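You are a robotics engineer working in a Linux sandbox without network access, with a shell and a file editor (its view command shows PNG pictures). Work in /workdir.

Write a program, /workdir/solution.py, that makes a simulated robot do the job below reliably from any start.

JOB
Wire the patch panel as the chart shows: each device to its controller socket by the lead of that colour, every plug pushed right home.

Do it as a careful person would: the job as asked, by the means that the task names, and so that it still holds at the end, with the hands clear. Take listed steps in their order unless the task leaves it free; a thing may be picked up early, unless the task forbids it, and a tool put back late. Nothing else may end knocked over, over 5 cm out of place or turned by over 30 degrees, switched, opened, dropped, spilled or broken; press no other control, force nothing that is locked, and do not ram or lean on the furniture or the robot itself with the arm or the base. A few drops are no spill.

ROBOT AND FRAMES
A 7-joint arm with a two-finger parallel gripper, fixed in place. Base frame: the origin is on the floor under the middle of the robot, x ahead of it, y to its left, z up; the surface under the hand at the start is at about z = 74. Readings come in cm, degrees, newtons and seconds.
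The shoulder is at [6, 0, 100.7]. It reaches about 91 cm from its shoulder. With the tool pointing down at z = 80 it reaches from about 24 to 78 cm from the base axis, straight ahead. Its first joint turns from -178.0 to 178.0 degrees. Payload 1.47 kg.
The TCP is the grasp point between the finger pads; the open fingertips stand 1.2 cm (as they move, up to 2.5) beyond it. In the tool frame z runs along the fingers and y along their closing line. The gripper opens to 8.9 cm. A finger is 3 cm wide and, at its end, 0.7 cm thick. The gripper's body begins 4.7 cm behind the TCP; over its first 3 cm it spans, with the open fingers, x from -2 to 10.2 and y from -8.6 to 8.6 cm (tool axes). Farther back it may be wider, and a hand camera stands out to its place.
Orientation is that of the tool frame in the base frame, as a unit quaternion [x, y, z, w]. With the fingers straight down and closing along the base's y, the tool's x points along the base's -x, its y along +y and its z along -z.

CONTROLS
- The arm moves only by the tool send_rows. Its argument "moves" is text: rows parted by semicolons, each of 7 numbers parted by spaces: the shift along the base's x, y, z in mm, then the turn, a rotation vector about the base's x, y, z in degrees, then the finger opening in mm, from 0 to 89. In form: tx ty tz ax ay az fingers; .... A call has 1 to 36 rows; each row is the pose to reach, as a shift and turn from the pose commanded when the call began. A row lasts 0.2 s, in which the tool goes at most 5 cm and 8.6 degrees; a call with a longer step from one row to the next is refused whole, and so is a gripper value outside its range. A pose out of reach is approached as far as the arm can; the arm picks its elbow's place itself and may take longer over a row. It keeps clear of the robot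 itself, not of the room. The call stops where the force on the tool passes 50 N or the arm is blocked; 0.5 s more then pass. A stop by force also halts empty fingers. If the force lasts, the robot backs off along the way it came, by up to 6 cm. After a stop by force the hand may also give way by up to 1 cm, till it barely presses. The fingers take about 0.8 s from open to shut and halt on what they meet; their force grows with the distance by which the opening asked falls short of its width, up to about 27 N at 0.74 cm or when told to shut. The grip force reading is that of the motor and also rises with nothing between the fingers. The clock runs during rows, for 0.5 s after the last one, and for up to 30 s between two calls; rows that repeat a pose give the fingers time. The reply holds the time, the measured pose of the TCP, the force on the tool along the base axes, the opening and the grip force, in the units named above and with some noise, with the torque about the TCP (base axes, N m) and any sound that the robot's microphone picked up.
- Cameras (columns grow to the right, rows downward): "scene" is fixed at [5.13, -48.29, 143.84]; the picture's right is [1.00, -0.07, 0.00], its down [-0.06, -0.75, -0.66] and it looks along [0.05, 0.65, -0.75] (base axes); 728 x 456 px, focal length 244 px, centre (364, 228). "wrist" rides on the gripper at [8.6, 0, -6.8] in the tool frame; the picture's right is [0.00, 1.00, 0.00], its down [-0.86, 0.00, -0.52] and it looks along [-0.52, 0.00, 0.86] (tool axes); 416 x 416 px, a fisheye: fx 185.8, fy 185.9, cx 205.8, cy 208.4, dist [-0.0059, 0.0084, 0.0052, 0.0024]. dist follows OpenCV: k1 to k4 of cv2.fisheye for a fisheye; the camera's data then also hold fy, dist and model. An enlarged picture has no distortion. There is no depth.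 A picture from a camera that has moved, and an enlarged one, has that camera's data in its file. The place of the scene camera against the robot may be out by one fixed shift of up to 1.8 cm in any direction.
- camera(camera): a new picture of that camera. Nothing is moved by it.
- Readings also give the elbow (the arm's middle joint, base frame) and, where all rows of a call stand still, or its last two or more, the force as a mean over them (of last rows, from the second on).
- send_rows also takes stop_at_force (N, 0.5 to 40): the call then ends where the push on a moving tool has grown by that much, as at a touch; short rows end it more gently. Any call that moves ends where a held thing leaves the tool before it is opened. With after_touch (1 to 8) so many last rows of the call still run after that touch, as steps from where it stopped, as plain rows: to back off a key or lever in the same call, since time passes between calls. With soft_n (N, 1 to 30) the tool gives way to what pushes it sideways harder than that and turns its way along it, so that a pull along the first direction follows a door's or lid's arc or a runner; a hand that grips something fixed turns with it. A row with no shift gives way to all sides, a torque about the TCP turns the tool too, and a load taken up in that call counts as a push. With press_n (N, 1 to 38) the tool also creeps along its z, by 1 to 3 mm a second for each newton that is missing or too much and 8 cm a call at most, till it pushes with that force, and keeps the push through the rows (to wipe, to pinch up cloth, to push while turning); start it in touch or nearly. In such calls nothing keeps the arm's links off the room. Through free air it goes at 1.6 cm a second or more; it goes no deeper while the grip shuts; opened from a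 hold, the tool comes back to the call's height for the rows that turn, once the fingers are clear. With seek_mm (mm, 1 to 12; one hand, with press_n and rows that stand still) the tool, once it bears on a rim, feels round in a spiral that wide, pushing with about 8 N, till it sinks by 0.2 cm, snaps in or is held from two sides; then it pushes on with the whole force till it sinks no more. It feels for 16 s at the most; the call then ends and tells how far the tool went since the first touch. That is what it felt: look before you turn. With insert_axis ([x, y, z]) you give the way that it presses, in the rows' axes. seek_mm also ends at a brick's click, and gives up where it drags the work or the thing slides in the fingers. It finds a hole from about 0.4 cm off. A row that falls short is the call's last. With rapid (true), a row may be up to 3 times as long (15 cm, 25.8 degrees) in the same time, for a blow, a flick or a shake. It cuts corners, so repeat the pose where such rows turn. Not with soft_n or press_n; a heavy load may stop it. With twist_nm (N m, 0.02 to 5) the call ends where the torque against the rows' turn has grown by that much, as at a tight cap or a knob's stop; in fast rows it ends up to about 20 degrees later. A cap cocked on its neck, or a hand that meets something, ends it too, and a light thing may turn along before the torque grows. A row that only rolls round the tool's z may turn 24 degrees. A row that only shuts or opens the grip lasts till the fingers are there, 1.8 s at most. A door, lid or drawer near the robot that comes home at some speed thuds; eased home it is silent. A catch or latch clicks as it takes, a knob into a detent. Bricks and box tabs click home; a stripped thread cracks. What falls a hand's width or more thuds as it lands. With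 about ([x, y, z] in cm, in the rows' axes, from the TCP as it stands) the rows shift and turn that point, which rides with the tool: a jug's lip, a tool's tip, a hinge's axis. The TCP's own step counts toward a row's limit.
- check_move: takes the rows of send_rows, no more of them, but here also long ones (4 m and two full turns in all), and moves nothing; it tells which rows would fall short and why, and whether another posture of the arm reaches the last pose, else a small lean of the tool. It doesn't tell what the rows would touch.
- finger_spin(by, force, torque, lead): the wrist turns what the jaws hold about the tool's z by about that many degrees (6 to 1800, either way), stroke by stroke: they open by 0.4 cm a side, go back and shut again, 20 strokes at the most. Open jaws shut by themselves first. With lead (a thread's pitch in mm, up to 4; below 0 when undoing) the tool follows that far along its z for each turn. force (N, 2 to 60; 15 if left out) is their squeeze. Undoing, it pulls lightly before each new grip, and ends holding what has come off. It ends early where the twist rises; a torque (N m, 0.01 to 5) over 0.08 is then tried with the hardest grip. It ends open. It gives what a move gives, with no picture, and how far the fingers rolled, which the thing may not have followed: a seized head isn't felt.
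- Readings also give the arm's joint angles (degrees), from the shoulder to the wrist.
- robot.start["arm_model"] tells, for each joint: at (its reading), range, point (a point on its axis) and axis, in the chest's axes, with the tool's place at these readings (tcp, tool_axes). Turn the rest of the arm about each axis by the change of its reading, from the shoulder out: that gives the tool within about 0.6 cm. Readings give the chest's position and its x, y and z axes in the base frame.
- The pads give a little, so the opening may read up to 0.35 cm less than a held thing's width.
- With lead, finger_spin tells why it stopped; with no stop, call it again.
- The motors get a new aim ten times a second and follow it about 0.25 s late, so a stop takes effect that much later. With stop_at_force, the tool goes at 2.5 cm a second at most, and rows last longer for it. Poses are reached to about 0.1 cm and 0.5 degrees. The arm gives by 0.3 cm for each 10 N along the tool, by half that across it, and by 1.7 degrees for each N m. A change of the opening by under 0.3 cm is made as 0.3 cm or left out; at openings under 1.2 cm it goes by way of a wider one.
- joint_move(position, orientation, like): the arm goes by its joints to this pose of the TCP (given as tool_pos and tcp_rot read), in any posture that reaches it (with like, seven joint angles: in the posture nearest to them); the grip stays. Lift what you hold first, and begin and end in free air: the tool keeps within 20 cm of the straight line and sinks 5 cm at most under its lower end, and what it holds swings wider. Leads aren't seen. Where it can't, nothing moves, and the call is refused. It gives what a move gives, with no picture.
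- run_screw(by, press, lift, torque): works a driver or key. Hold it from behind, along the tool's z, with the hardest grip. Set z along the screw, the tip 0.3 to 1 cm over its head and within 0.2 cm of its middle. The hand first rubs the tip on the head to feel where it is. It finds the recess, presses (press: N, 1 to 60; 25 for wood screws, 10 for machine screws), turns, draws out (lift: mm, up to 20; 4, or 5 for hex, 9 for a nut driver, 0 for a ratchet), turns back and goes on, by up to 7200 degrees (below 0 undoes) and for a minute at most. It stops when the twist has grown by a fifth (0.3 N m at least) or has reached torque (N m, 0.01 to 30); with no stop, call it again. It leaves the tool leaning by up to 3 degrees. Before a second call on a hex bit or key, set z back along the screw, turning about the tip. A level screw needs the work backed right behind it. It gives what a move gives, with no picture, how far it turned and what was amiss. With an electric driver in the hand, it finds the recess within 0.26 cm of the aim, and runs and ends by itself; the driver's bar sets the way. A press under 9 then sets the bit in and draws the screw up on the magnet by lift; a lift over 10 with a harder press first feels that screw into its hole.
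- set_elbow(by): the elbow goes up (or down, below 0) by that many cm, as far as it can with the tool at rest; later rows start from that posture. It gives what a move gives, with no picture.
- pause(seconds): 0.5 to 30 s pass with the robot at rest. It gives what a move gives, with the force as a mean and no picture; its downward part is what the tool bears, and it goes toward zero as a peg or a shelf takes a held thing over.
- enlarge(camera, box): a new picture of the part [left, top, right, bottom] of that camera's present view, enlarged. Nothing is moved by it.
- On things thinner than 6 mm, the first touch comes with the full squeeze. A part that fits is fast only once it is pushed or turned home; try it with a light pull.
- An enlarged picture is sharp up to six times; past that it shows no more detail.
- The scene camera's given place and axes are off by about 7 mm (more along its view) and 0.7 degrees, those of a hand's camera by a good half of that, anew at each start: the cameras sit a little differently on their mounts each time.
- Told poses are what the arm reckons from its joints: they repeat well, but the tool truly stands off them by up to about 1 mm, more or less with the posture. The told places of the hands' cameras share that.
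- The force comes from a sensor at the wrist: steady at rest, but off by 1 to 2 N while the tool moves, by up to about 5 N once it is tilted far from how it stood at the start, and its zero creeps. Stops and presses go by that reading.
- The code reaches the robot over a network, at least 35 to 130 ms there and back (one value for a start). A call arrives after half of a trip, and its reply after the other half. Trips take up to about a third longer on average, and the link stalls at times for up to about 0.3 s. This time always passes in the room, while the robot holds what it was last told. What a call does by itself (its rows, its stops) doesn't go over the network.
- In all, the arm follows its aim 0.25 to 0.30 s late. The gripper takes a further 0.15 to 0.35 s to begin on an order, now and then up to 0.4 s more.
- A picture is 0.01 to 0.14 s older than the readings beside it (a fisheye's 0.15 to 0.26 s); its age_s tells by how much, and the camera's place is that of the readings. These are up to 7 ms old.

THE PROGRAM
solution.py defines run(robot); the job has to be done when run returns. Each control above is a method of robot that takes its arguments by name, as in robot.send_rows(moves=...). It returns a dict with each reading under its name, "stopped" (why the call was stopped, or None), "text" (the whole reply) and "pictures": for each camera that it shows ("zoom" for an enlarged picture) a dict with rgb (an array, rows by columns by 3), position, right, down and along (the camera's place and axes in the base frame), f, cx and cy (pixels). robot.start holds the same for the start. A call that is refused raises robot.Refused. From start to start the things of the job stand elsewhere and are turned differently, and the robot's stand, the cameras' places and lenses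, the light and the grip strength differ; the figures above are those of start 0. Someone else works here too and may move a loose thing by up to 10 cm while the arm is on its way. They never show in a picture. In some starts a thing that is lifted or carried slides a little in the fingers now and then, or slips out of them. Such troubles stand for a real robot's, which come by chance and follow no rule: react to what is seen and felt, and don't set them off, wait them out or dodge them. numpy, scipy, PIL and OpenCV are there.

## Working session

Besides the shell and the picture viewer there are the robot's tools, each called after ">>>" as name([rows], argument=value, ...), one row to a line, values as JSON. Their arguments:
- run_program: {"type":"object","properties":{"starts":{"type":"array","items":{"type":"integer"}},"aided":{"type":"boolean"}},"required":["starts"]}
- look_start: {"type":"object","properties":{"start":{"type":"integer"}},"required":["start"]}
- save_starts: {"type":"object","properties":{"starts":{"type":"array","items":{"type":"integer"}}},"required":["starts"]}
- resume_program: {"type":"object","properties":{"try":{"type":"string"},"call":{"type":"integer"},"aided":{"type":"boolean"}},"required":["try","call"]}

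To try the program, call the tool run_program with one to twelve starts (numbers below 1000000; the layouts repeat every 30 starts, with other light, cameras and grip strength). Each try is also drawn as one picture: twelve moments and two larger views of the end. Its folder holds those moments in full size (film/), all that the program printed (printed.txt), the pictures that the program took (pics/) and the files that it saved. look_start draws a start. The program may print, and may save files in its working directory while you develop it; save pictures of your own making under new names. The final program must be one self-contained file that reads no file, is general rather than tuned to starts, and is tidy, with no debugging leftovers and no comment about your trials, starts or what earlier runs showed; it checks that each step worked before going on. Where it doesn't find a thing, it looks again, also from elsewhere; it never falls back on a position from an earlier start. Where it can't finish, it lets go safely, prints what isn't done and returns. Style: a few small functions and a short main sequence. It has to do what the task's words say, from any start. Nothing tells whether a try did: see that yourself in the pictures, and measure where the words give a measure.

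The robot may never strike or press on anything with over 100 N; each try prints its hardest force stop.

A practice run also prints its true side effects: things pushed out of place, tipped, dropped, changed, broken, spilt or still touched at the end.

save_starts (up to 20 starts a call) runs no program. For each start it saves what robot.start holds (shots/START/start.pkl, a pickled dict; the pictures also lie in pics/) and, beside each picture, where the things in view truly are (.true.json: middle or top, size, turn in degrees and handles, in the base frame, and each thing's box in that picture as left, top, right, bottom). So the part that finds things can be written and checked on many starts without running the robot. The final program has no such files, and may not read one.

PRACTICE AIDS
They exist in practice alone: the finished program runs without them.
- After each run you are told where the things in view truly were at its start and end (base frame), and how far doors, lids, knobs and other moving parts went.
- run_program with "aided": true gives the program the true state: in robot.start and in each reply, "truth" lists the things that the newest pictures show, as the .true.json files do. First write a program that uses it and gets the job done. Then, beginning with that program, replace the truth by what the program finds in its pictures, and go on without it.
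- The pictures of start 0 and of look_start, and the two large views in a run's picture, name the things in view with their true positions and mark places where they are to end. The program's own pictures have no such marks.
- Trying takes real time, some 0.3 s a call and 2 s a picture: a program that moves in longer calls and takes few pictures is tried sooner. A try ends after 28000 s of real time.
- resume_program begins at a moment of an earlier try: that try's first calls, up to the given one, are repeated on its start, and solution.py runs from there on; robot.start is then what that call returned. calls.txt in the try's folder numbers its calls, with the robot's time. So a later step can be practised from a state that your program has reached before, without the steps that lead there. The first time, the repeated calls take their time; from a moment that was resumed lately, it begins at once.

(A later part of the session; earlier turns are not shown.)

View /workdir/v/m.jpg

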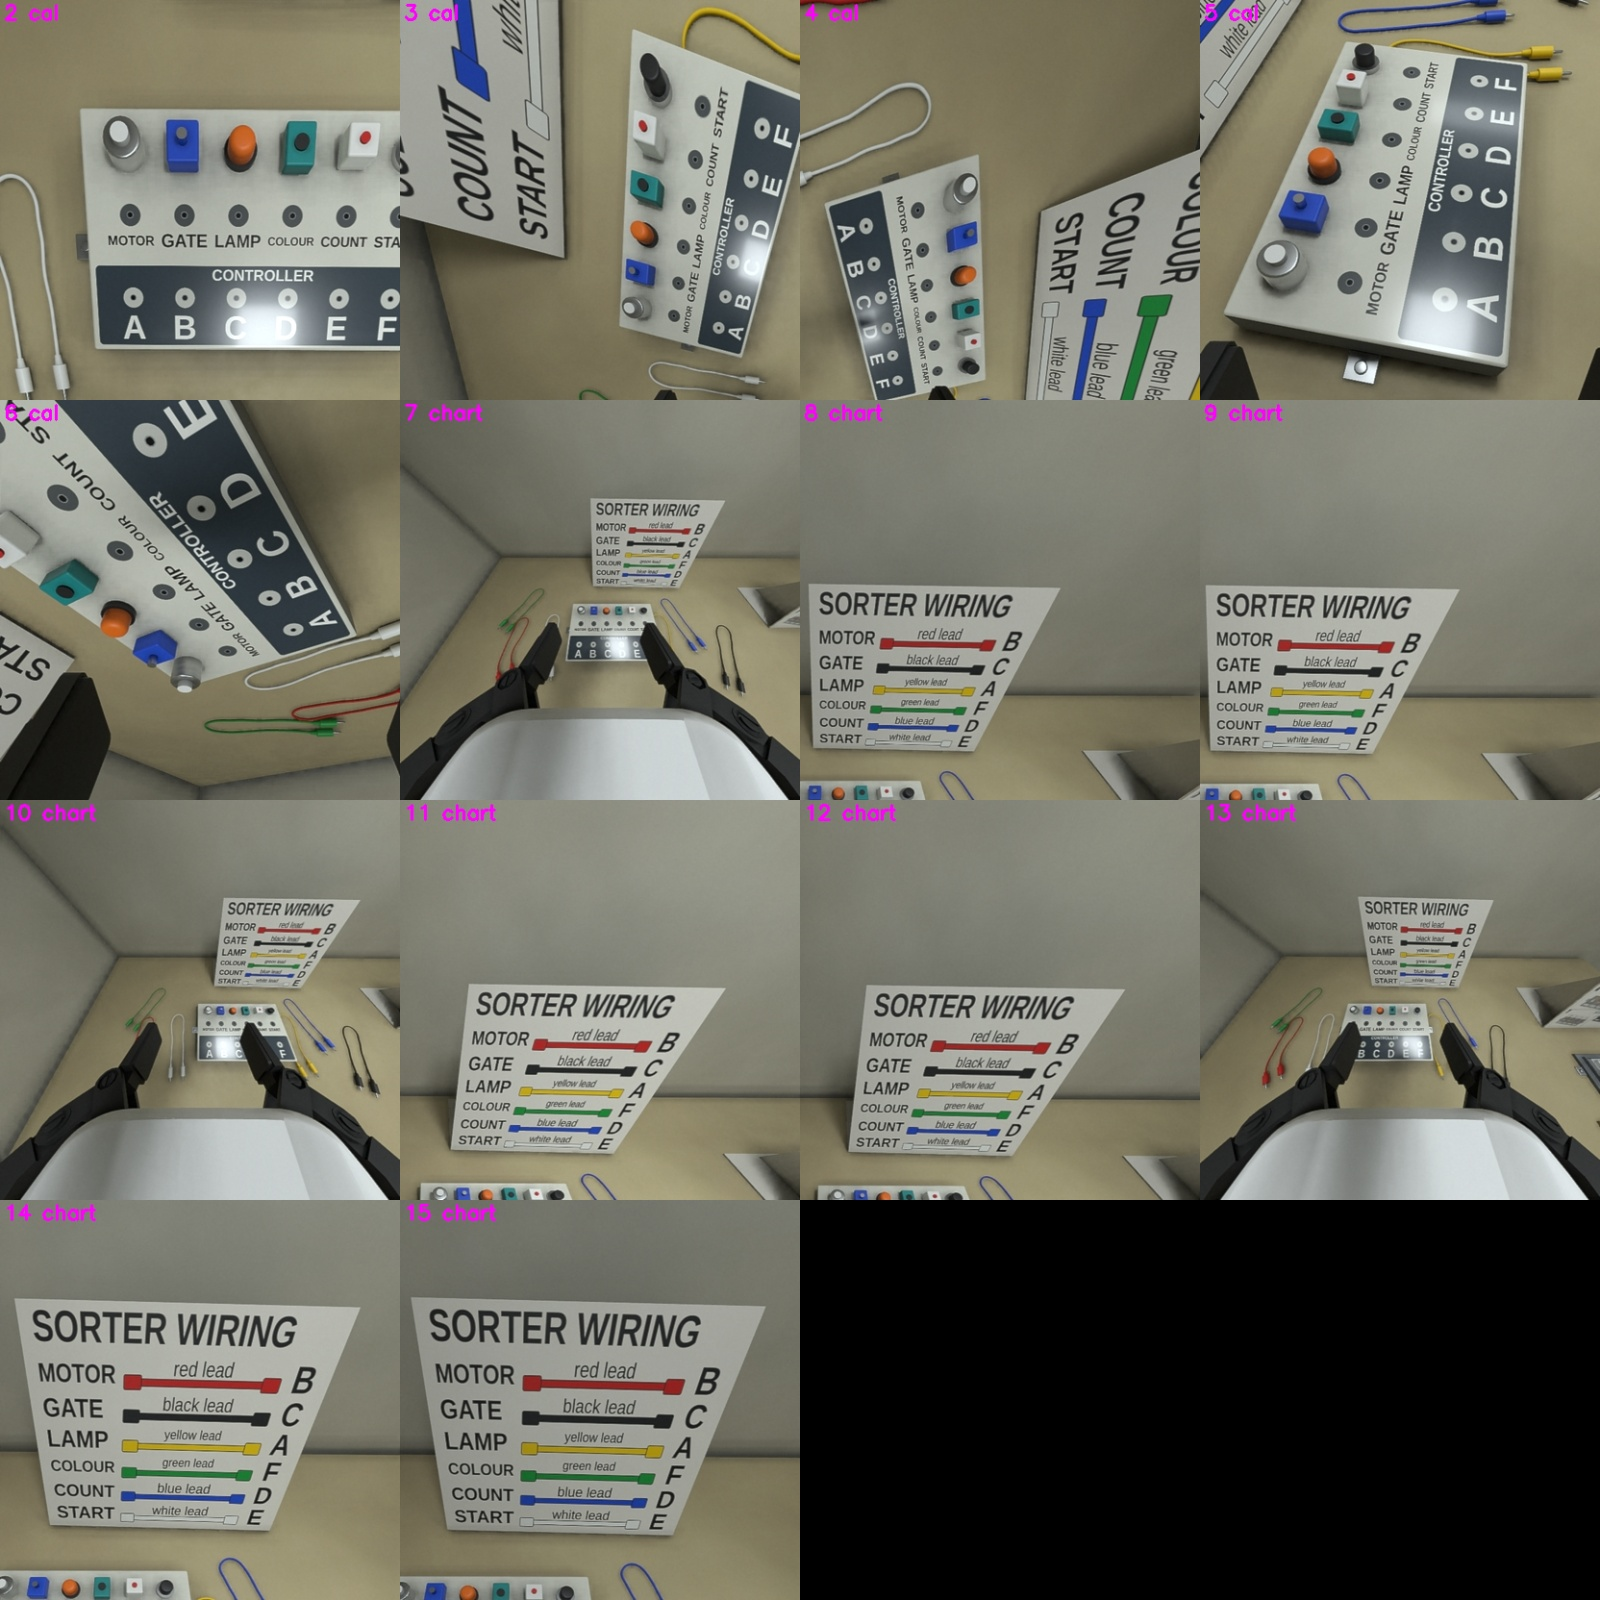

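```bash
cd /workdir && wc -l src/*.py && cat src/00_head.py src/10_arm.py src/20_view.py src/30_panel.py
```

```text
  125 src/00_head.py
  179 src/10_arm.py
   53 src/20_view.py
   89 src/30_panel.py
  169 src/40_plugs.py
   61 src/42_held.py
   79 src/45_chart.py
  127 src/50_bench.py
  175 src/60_lay.py
  239 src/65_plug_in.py
  117 src/70_main.py
    9 src/90_debug.py
 1422 total
"""Wire the patch panel as its chart shows.

The plugs lie flat and the sockets face up.  Each lead is therefore laid out in front of the panel, and
each of its plugs is taken there with the hand nearly level, stood upright and pushed home.
Lengths are in cm and angles in degrees, in the base frame.
"""
import itertools
from collections import Counter
from contextlib import contextmanager, suppress
from dataclasses import dataclass

import cv2
import numpy as np
from scipy import ndimage
from scipy.optimize import least_squares, linear_sum_assignment
from scipy.spatial.transform import Rotation

TABLE = 74.0                                # height of the bench
CRUISE = 94.0                               # the empty hand travels this high, over plugs and cords
UP = np.array([0.0, 0.0, 1.0])
PITCH, ROW_GAP, PANEL_HEIGHT = 4.8, 7.0, 3.4
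PANEL_FRONT, PANEL_BACK, PANEL_HALF = -4.9, 15.1, 16.1      # edges, from the controller row's middle
WORK_AREA = (-32, -61, -10), (45, 62, 30)                   # this job's part of the bench, from the same point
RING = 0.925                                # radius of the ring printed round a socket
BARREL, RADIUS, PIN, SLEEVE = 2.8, 0.65, 1.4, 0.9           # a plug: pin, barrel, then the cord's sleeve
TETHER = 31.0                               # how far a plug may be taken from its plugged-in mate
FINGER_TIP, FINGER_HALF = 2.5, 1.5          # the shut fingers' end, beyond the TCP and to each side
LEVEL = 62.0                                # the hand's pitch for taking a lying plug so that it can be stood up
OPEN = 2.4                                  # the jaws' opening round a plug


class Stuck(Exception):
    """A step of the job did not work."""


TROUBLE = (Stuck, ValueError, cv2.error)    # the last two come from a picture in which there is nothing to fit


# ---------------------------------------------------------------- geometry

def unit(v):
    return np.asarray(v, float) / np.linalg.norm(v, axis=-1, keepdims=True)


def turn(axis, angle):
    return Rotation.from_euler(axis, angle, degrees=True).as_matrix()


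def along(heading):
    return np.array([np.cos(np.radians(heading)), np.sin(np.radians(heading)), 0.0])


def bearing(v):
    return np.degrees(np.arctan2(v[1], v[0]))


def wrap(angle):
    return (angle + 180) % 360 - 180


def apart(a, b):
    """The distance between two places, seen from above."""
    return np.hypot(a[0] - b[0], a[1] - b[1])


def at_height(point, z):
    return np.array([point[0], point[1], z])


def ramp(x, low, high):
    return np.clip((x - low) / (high - low), 0, 1)


def hand(heading, pitch=0.0, roll=0.0):
    """Tool axes: the camera's side faces `heading`, and the fingers swing towards it by `pitch`."""
    return turn("z", heading) @ turn("x", roll) @ turn("y", -pitch) @ np.diag([1.0, -1.0, -1.0])


def grid(centre, half, step, axes=np.eye(3)):
    """Points of a plane round `centre`: rows run along the first of the axes, columns along the second."""
    rows, columns = (np.arange(-round(h / step), round(h / step) + 1) * step for h in np.broadcast_to(half, 2))
    return centre + rows[:, None, None] * axes[:, 0] + columns[None, :, None] * axes[:, 1]


@dataclass
class Box:
    origin: np.ndarray
    axes: np.ndarray
    low: tuple
    high: tuple

    def holds(self, points, margin):
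        local = (points - self.origin) @ self.axes
        return np.all((local > np.subtract(self.low, margin)) & (local < np.add(self.high, margin)), axis=-1)

    def hides(self, eye, points):
        """Whether the lines of sight from `eye` to `points` pass through the box."""
        start, rays = (eye - self.origin) @ self.axes, (points - eye) @ self.axes + 1e-9
        first, second = (self.low - start) / rays, (self.high - start) / rays
        enter, leave = np.minimum(first, second).max(axis=-1), np.maximum(first, second).min(axis=-1)
        return (enter < leave) & (leave > 0) & (enter < 1.05)


def finger_shapes(opening):
    """Opposite corners, in the tool frame, of boxes that make up the fingers and the palm."""
    shapes, reach = [((-2.4, -5.2, -15), (2.4, 5.2, -4.6))], FINGER_TIP - 1.3 * (opening / 8.9) ** 2
    for side in (-1, 1):
        for width, end in ((0.75, reach), (1.4, reach - 0.9), (2.2, reach - 3.9), (5.0, reach - 5.4)):
            low, high = sorted(side * (opening / 2 + y) for y in (-0.05, width))
            shapes.append(((-1.55, low, -6), (1.55, high, end)))
    return shapes


HAND_SHAPES = [*finger_shapes(OPEN), ((7.5, -1.4, -10), (10.9, 1.4, -6.6)), ((-5.6, -1.6, -12), (-2, 1.6, -8.2)),
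               ((-4, -5, -30), (4, 5, -14))]
HAND = np.array([point for low, high in HAND_SHAPES for point in itertools.product(
    *(np.linspace(a, b, int((b - a) / 1.8) + 2) for a, b in zip(low, high)))])


import pickle, time, os  #DBG
np.set_printoptions(precision=2, suppress=True, linewidth=200, legacy='1.25')  #DBG
def log(*a):  #DBG
    line = ' '.join(str(np.round(float(x), 2)) if isinstance(x, (float, np.floating)) else f'<{x.colour} {x.centre} {bearing(x.axis):.0f} {x.score:.2f}>' if hasattr(x, 'colour') else str(x) for x in a)  #DBG
    if os.environ.get('ECHO'): print(line)  #DBG
    elif 'ECHO' not in os.environ: open('log.txt', 'a').write(line + '\n')  #DBG
# ---------------------------------------------------------------- the arm

class Arm:
    """The robot's moves in absolute poses, and a model of its joints to choose postures with."""

    def __init__(self, robot, obstacles):
        self.robot, self.obstacles = robot, obstacles
        self.note(robot.start)
        self.opening = min(self.width, 8.9)
        model, chest = robot.start["arm_model"], np.array(robot.start["chest axes"]).T
        self.home = np.radians(model["at"]), self.place, self.axes
        self.limits = np.radians(model["range"]).T
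        self.pivots = np.array(model["point"]) @ chest.T + robot.start["chest position"]
        self.hinges = np.array([unit(chest @ axis) for axis in model["axis"]])

    def note(self, reply):
        self.reply, self.width = reply, reply["gripper_width"]
        self.place = np.array(reply["tool_pos"], float)
        self.axes = Rotation.from_quat(reply["tcp_rot"]).as_matrix()
        log('   .', reply['clock'], self.place, reply['force'], self.width, reply['gripper_force'], np.round(reply['joint angles']).astype(int), (reply['stopped'] or '')[11:70], reply.get('heard') or '')  #DBG
        return reply

    @property
    def heading(self):
        return bearing(np.cross(UP, self.axes[:, 1]))

    def facing(self, point):
        return bearing(point - self.pivots[0])

    def forward(self, joints):
        """The tool's place and axes, and each joint's pivot and hinge."""
        rotation, shift, pivots, hinges = np.eye(3), np.zeros(3), [], []
        steps = Rotation.from_rotvec(self.hinges * (joints - self.home[0])[:, None]).as_matrix()
        for step, pivot, hinge in zip(steps, self.pivots, self.hinges):
            pivots.append(rotation @ pivot + shift)
            hinges.append(rotation @ hinge)
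            shift, rotation = shift + rotation @ (pivot - step @ pivot), rotation @ step
        return rotation @ self.home[1] + shift, rotation @ self.home[2], np.array(pivots), np.array(hinges)

    def posture(self, place, axes):
        """Joint angles in radians for a pose, with the elbow up and no joint near its end, or None."""
        low, high = self.limits
        roll = wrap(self.facing(place) - bearing(np.cross(UP, axes[:, 1])))
        joints = np.clip(np.radians([self.facing(place), 15, 0, 100, 0, 65, roll]), low + 0.2, high - 0.2)
        for count in range(70):
            tcp, tool, pivots, hinges = self.forward(joints)
            error = np.r_[(place - tcp) / 30, Rotation.from_matrix(axes @ tool.T).as_rotvec()]
            jacobian = np.vstack([np.cross(hinges, tcp - pivots).T / 30, hinges.T])
            inverse = jacobian.T @ np.linalg.inv(jacobian @ jacobian.T + 1e-3 * np.eye(6))
            wish = np.maximum(low + 0.4 - joints, 0) - np.maximum(joints - high + 0.4, 0)
            wish[2] -= 0.4 * joints[2]
            change = inverse @ error + (wish - inverse @ jacobian @ wish) * (count < 40)
            joints = np.clip(joints + change / max(1, np.abs(change).max() / 0.4), low + 0.1, high - 0.1)
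            if np.abs(change).max() < 3e-4:
                break
        return joints if np.linalg.norm(error) < 3e-3 and abs(joints[2]) < 1.1 and joints[3] > 0.55 else None

    def clear(self, place, axes, margin=0.3):
        points = place + HAND @ axes.T
        return not any(box.holds(points, margin).any() for box in self.obstacles)

    def overhead(self, place, axes):
        """The nearest place at travelling height over a pose, and the posture there; None if there is none."""
        for back in (0, 4, 8, 12):
            above = at_height(place, max(place[2], CRUISE)) - along(self.facing(place)) * back
            joints = self.posture(above, axes) if self.clear(above, axes, 2) else None
            if joints is not None:
                return above, joints
        return None

    def reaches(self, place, axes):
        return self.clear(place, axes) and self.posture(place, axes) is not None and self.overhead(place, axes) is not None

    def leaning(self, place, heading, pitch):
        """A pose in free air with this pitch, or with as much of it as the arm can manage there."""
        tilts = (hand(heading, pitch * share) for share in (1, 0.75, 0.5, 0.25))
        return place, next((axes for axes in tilts if self.posture(place, axes) is not None), hand(heading))

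    def send(self, shifts, twists, **options):
        moves = [[*10 * shift, *twist, 10 * self.opening] for shift, twist in zip(shifts, twists)]
        text = "; ".join(" ".join(f"{value:.2f}" for value in move) for move in moves)
        try:
            return self.note(self.robot.send_rows(moves=text, **options))["stopped"]
        except self.robot.Refused as refusal:
            log('REFUSED', refusal)  #DBG
            self.swing(self.place + UP, self.axes, np.radians(self.reply["joint angles"]))
            raise Stuck("a move was refused") from refusal

    def follow(self, poses, step=4.0, rest=0, **options):
        """Go through (place, axes) poses in straight lines; returns why the robot stopped, or None."""
        rows, (place, axes) = [], (self.place, self.axes)
        for goal, goal_axes in poses:
            twist = Rotation.from_matrix(goal_axes @ axes.T).as_rotvec()
            count = int(max(np.linalg.norm(goal - place) / step, np.degrees(np.linalg.norm(twist)) / 8)) + 1
            for share in np.arange(1, count + 1) / count:
                rows.append((place + (goal - place) * share, Rotation.from_rotvec(twist * share).as_matrix() @ axes))
            place, axes = goal, goal_axes
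        rows += rows[-1:] * rest
        for first in range(0, len(rows), 20):
            places, turns = (np.array(column) for column in zip(*rows[first:first + 20]))
            if self.send(places - self.place, Rotation.from_matrix(turns @ self.axes.T).as_rotvec(degrees=True), **options):
                return self.reply["stopped"]
            if np.linalg.norm(self.place - places[-1]) > 2 or Rotation.from_matrix(turns[-1] @ self.axes.T).magnitude() > 0.12:
                log('SHORT', self.place - places[-1], np.degrees(Rotation.from_matrix(turns[-1] @ self.axes.T).magnitude()))  #DBG
                return "the arm fell short"
        return None

    def go(self, place, axes=None, **options):
        return self.follow([(np.asarray(place, float), self.axes if axes is None else axes)], **options)

    def feel(self, place, axes=None, force=2.5):
        """Go slowly to a pose; returns whether something was touched on the way."""
        return bool(self.go(place, axes, step=0.3, stop_at_force=force))

    @contextmanager
    def pressing(self):
        """Lends a function for small moves against something, which returns the load; takes the load off at the end."""
        rest, start, sent = np.array(self.reply["force"]), self.place, [np.zeros(3)]

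        def nudge(*shifts):
            if len(sent) > 120 or self.send([*shifts, shifts[-1], shifts[-1]], np.zeros((len(shifts) + 2, 3))):
                raise Stuck("the hand was stopped at the panel")
            sent.append(shifts[-1])
            return self.reply["force"] - rest

        yield nudge
        self.send([self.place - start - sum(sent)] * 2, np.zeros((2, 3)))

    def grip(self, opening):
        if abs(opening - self.opening) > 0.05:
            self.opening = opening
            self.go(self.place, rest=2)

    def holding(self):
        return self.opening == 0 and self.width > 0.12

    def rise(self):
        if self.place[2] < CRUISE - 0.5:
            above = self.overhead(self.place, self.axes)
            self.follow([(self.place + UP * min(5, CRUISE - self.place[2]), self.axes),
                         (above[0] if above else at_height(self.place, CRUISE), self.axes)])

    def swing(self, place, axes, joints):
        """Go to a pose by the joints; returns whether the robot did."""
        try:
            self.note(self.robot.joint_move(position=place.tolist(), like=np.degrees(joints).tolist(),
                                            orientation=Rotation.from_matrix(axes).as_quat().tolist()))
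        except self.robot.Refused as refusal:  #DBG
            log('REFUSED', refusal)  #DBG
        #REL except self.robot.Refused:
            return False
        return np.linalg.norm(self.place - place) < 1

    def withdraw(self):
        """Take the hand to a place near the robot from which it gets anywhere."""
        self.rise()
        place, axes = np.array([42.0, 0.0, CRUISE + 10]), hand(0)
        return self.swing(place, axes, self.posture(place, axes))

    def approach(self, place, axes):
        """Go straight to a pose near by, or by way of a safe height if the hand has to turn much."""
        far_round = Rotation.from_matrix(axes @ self.axes.T).magnitude() > 0.6
        (self.fly if far_round else self.go)(place, axes)

    def fly(self, place, axes):
        """Take the empty hand to a pose by way of a safe height, in the posture chosen for it."""
        goal = self.overhead(place, axes)
        if goal is None:
            raise Stuck("a place is out of reach")
        self.rise()
        above, joints = goal
        way = np.linspace(np.radians(self.reply["joint angles"]), joints, 12)[1:-1]
        if not (all(self.clear(*self.forward(on)[:2], 3) for on in way) and self.swing(above, axes, joints)):
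            if not (self.withdraw() and self.swing(above, axes, joints)):
                raise Stuck("the arm found no way to a place")
        if self.follow([(at_height(place, max(place[2], CRUISE - 8)), axes), (place, axes)], rest=1):
            raise Stuck("the arm was stopped on its way")


# ---------------------------------------------------------------- pictures

class View:
    """A picture with its camera's geometry; `mount` corrects the camera's told place and axes."""

    def __init__(self, picture, mount=np.zeros(6), fingers=()):
        self.picture, self.fingers = picture, fingers
        self.rgb = np.asarray(picture["rgb"], np.float32)
        told = np.column_stack([picture["right"], picture["down"], picture["along"]])
        self.origin = np.asarray(picture["position"]) + told @ mount[:3]
        self.axes = told @ Rotation.from_rotvec(mount[3:], degrees=True).as_matrix()
        self.focal = np.array([picture["f"], picture.get("fy", picture["f"])])
        self.centre = np.array([picture["cx"], picture["cy"]]) - 0.5

    def project(self, points):
        local = (np.asarray(points, float) - self.origin) @ self.axes
        side, depth = local[..., :2], local[..., 2:]
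        if self.picture.get("dist") is None:
            return self.centre + self.focal * side / np.maximum(depth, 1e-3)
        reach = np.linalg.norm(side, axis=-1, keepdims=True) + 1e-9
        angle = np.arctan2(reach, depth)
        return self.centre + self.focal * side / reach * angle * np.polyval([*self.picture["dist"][::-1], 1], angle ** 2)

    def sample(self, points):
        """The colours seen at a grid of points, NaN outside the picture."""
        return cv2.remap(self.rgb, np.float32(self.project(points)), None, cv2.INTER_LINEAR, borderValue=(np.nan,) * 3)

    def hidden(self, points, boxes):
        return np.any([np.zeros(points.shape[:-1], bool), *(box.hides(self.origin, points) for box in boxes)], axis=0)


def log_grey(rgb):
    return np.log(rgb.mean(axis=-1) + 8)


def chroma(rgb):
    """Log red and log blue against green."""
    logs = np.log(rgb + 8)
    return logs[..., [0, 2]] - logs[..., 1:2]


def blurred(image, size):
    return cv2.GaussianBlur(np.float32(image), (0, 0), size)


def shifted(image, offset):
    return cv2.warpAffine(image, np.float32([[1, 0, -offset[1]], [0, 1, -offset[0]]]), image.shape[::-1])


def disc(width):
    return cv2.getStructuringElement(cv2.MORPH_ELLIPSE, (round(width) | 1,) * 2)


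# ---------------------------------------------------------------- the panel

SOCKETS = list(itertools.product(range(2), range(6)))       # (row, place from the left); row 0 is the controller


@dataclass
class Panel:
    origin: np.ndarray      # the middle of the controller row, on the panel's top
    yaw: float

    def point(self, back, left, up=0.0):
        return self.origin + turn("z", self.yaw) @ [back, left, up]

    def socket(self, row, place):
        return self.point(row * ROW_GAP, (2.5 - place) * PITCH)

    def box(self, low, high):
        return Box(self.origin, turn("z", self.yaw), low, high)

    def boxes(self):
        """The panel's body, the tabs that hold it down, its devices, and the next job's place to the right."""
        return [self.box((PANEL_FRONT, -PANEL_HALF, -PANEL_HEIGHT), (PANEL_BACK, PANEL_HALF, 0)),
                self.box((3.7, -PANEL_HALF - 2.2, -PANEL_HEIGHT), (6.6, PANEL_HALF + 2.2, 0.5 - PANEL_HEIGHT)),
                self.box((10.2, -13.8, 0), (13.8, 13.8, 3.1)),
                self.box((4, -110, -PANEL_HEIGHT), (45, WORK_AREA[0][1] - 1, 24))]


def spot_panel(view, around):
    """The best match for a row of light rings in front of a row of dark ones, or None."""
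    step = 0.2
    points = grid(np.array([*around[:2], TABLE + PANEL_HEIGHT]), 32, step)
    grey = np.nan_to_num(log_grey(view.sample(points)), nan=4.5)
    spots, shade = np.tanh((blurred(grey, 0.5 / step) - blurred(grey, 1 / step)) / 0.15), blurred(grey, 0.6 / step)
    best = (0, None)
    for yaw in range(-45, 46, 1):
        model = Panel(np.zeros(3), yaw)
        score = sum((1 - 2 * row) * shifted(spots, model.socket(row, place) / step) for row, place in SOCKETS)
        for left in np.arange(-2, 3) * PITCH:
            front, back = (shifted(shade, model.point(x, left) / step) for x in (0, ROW_GAP))
            score += np.clip(back - front, -0.6, 0.6)
        if score.max() > best[0]:
            best = (score.max(), Panel(points[np.unravel_index(score.argmax(), score.shape)], yaw))
    return best[1] if best[0] > 7 else None


def find_ring(view, centre, row, slack):
    """The middle of a socket's ring, within `slack` of `centre`, and the share of its rim that shows."""
    step, radius, sign = 0.03, RING, 1 - 2 * row
    grey = log_grey(view.sample(grid(centre, radius + slack + 0.4, step)))
    if np.isnan(grey).mean() > 0.3:
        return centre, 0.0
    grey = blurred(np.where(np.isnan(grey), np.nanmean(grey), grey), 1.5) * sign
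    ways = np.array([along(a)[:2] for a in range(0, 360, 6)])
    middle, edge = (len(grey) - 1) / 2, np.gradient(grey)
    votes = sum(shifted(np.clip(-edge[0] * w[0] - edge[1] * w[1], -0.03, 0.03), w * radius / step) for w in ways)
    votes[np.hypot(*(np.indices(votes.shape) - middle)) > slack / step] = -9
    spot = np.array(np.unravel_index(votes.argmax(), votes.shape), float)
    radii = (radius + np.linspace(-0.2, 0.2, 41)) / step
    profile = ndimage.map_coordinates(grey, spot[:, None, None] + ways.T[:, :, None] * radii, order=1)
    drop = ndimage.gaussian_filter1d(-np.gradient(profile, axis=1), 2, axis=1)
    rim, strong = spot + ways * radii[drop.argmax(axis=1), None], drop.max(axis=1) > 0.004
    misfit = lambda c: (np.linalg.norm(rim - c[:2], axis=1) - c[2]) * strong
    fit = least_squares(misfit, [*spot, radius / step], loss="cauchy", f_scale=0.7)
    return centre + [*(fit.x[:2] - middle) * step, 0], np.mean(strong & (np.abs(fit.fun) < 2))


def fit_panel(pictures, panel, mount):
    """Fit the panel's place and the hand camera's mount to the rings that several pictures show."""
    for slack in (1.2, 0.3):
        seen = []
        for picture in pictures:
            view = View(picture, mount)
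            rings = {s: find_ring(view, panel.socket(*s), s[0], slack) for s in SOCKETS}
            seen.append({s: view.project(point) for s, (point, share) in rings.items() if share > 0.7})

        def misfit(x):
            model = Panel(x[:3], x[3])
            errors = [View(picture, x[4:]).project([model.socket(*s) for s in rings]) - list(rings.values())
                      for picture, rings in zip(pictures, seen) if rings]
            return np.concatenate([*(e.ravel() for e in errors), x[4:] * 2, [(x[2] - TABLE - PANEL_HEIGHT) * 50]])

        if sum(len(rings) >= 6 for rings in seen) < 3:
            return None
        fit = least_squares(misfit, [*panel.origin, panel.yaw, *mount], loss="soft_l1")
        panel, mount = Panel(fit.x[:3], fit.x[3]), fit.x[4:]
    log('fit',[len(r) for r in seen],np.sqrt(np.mean(fit.fun**2)).round(2),fit.x.round(2))  #DBG
    return panel, mount
```

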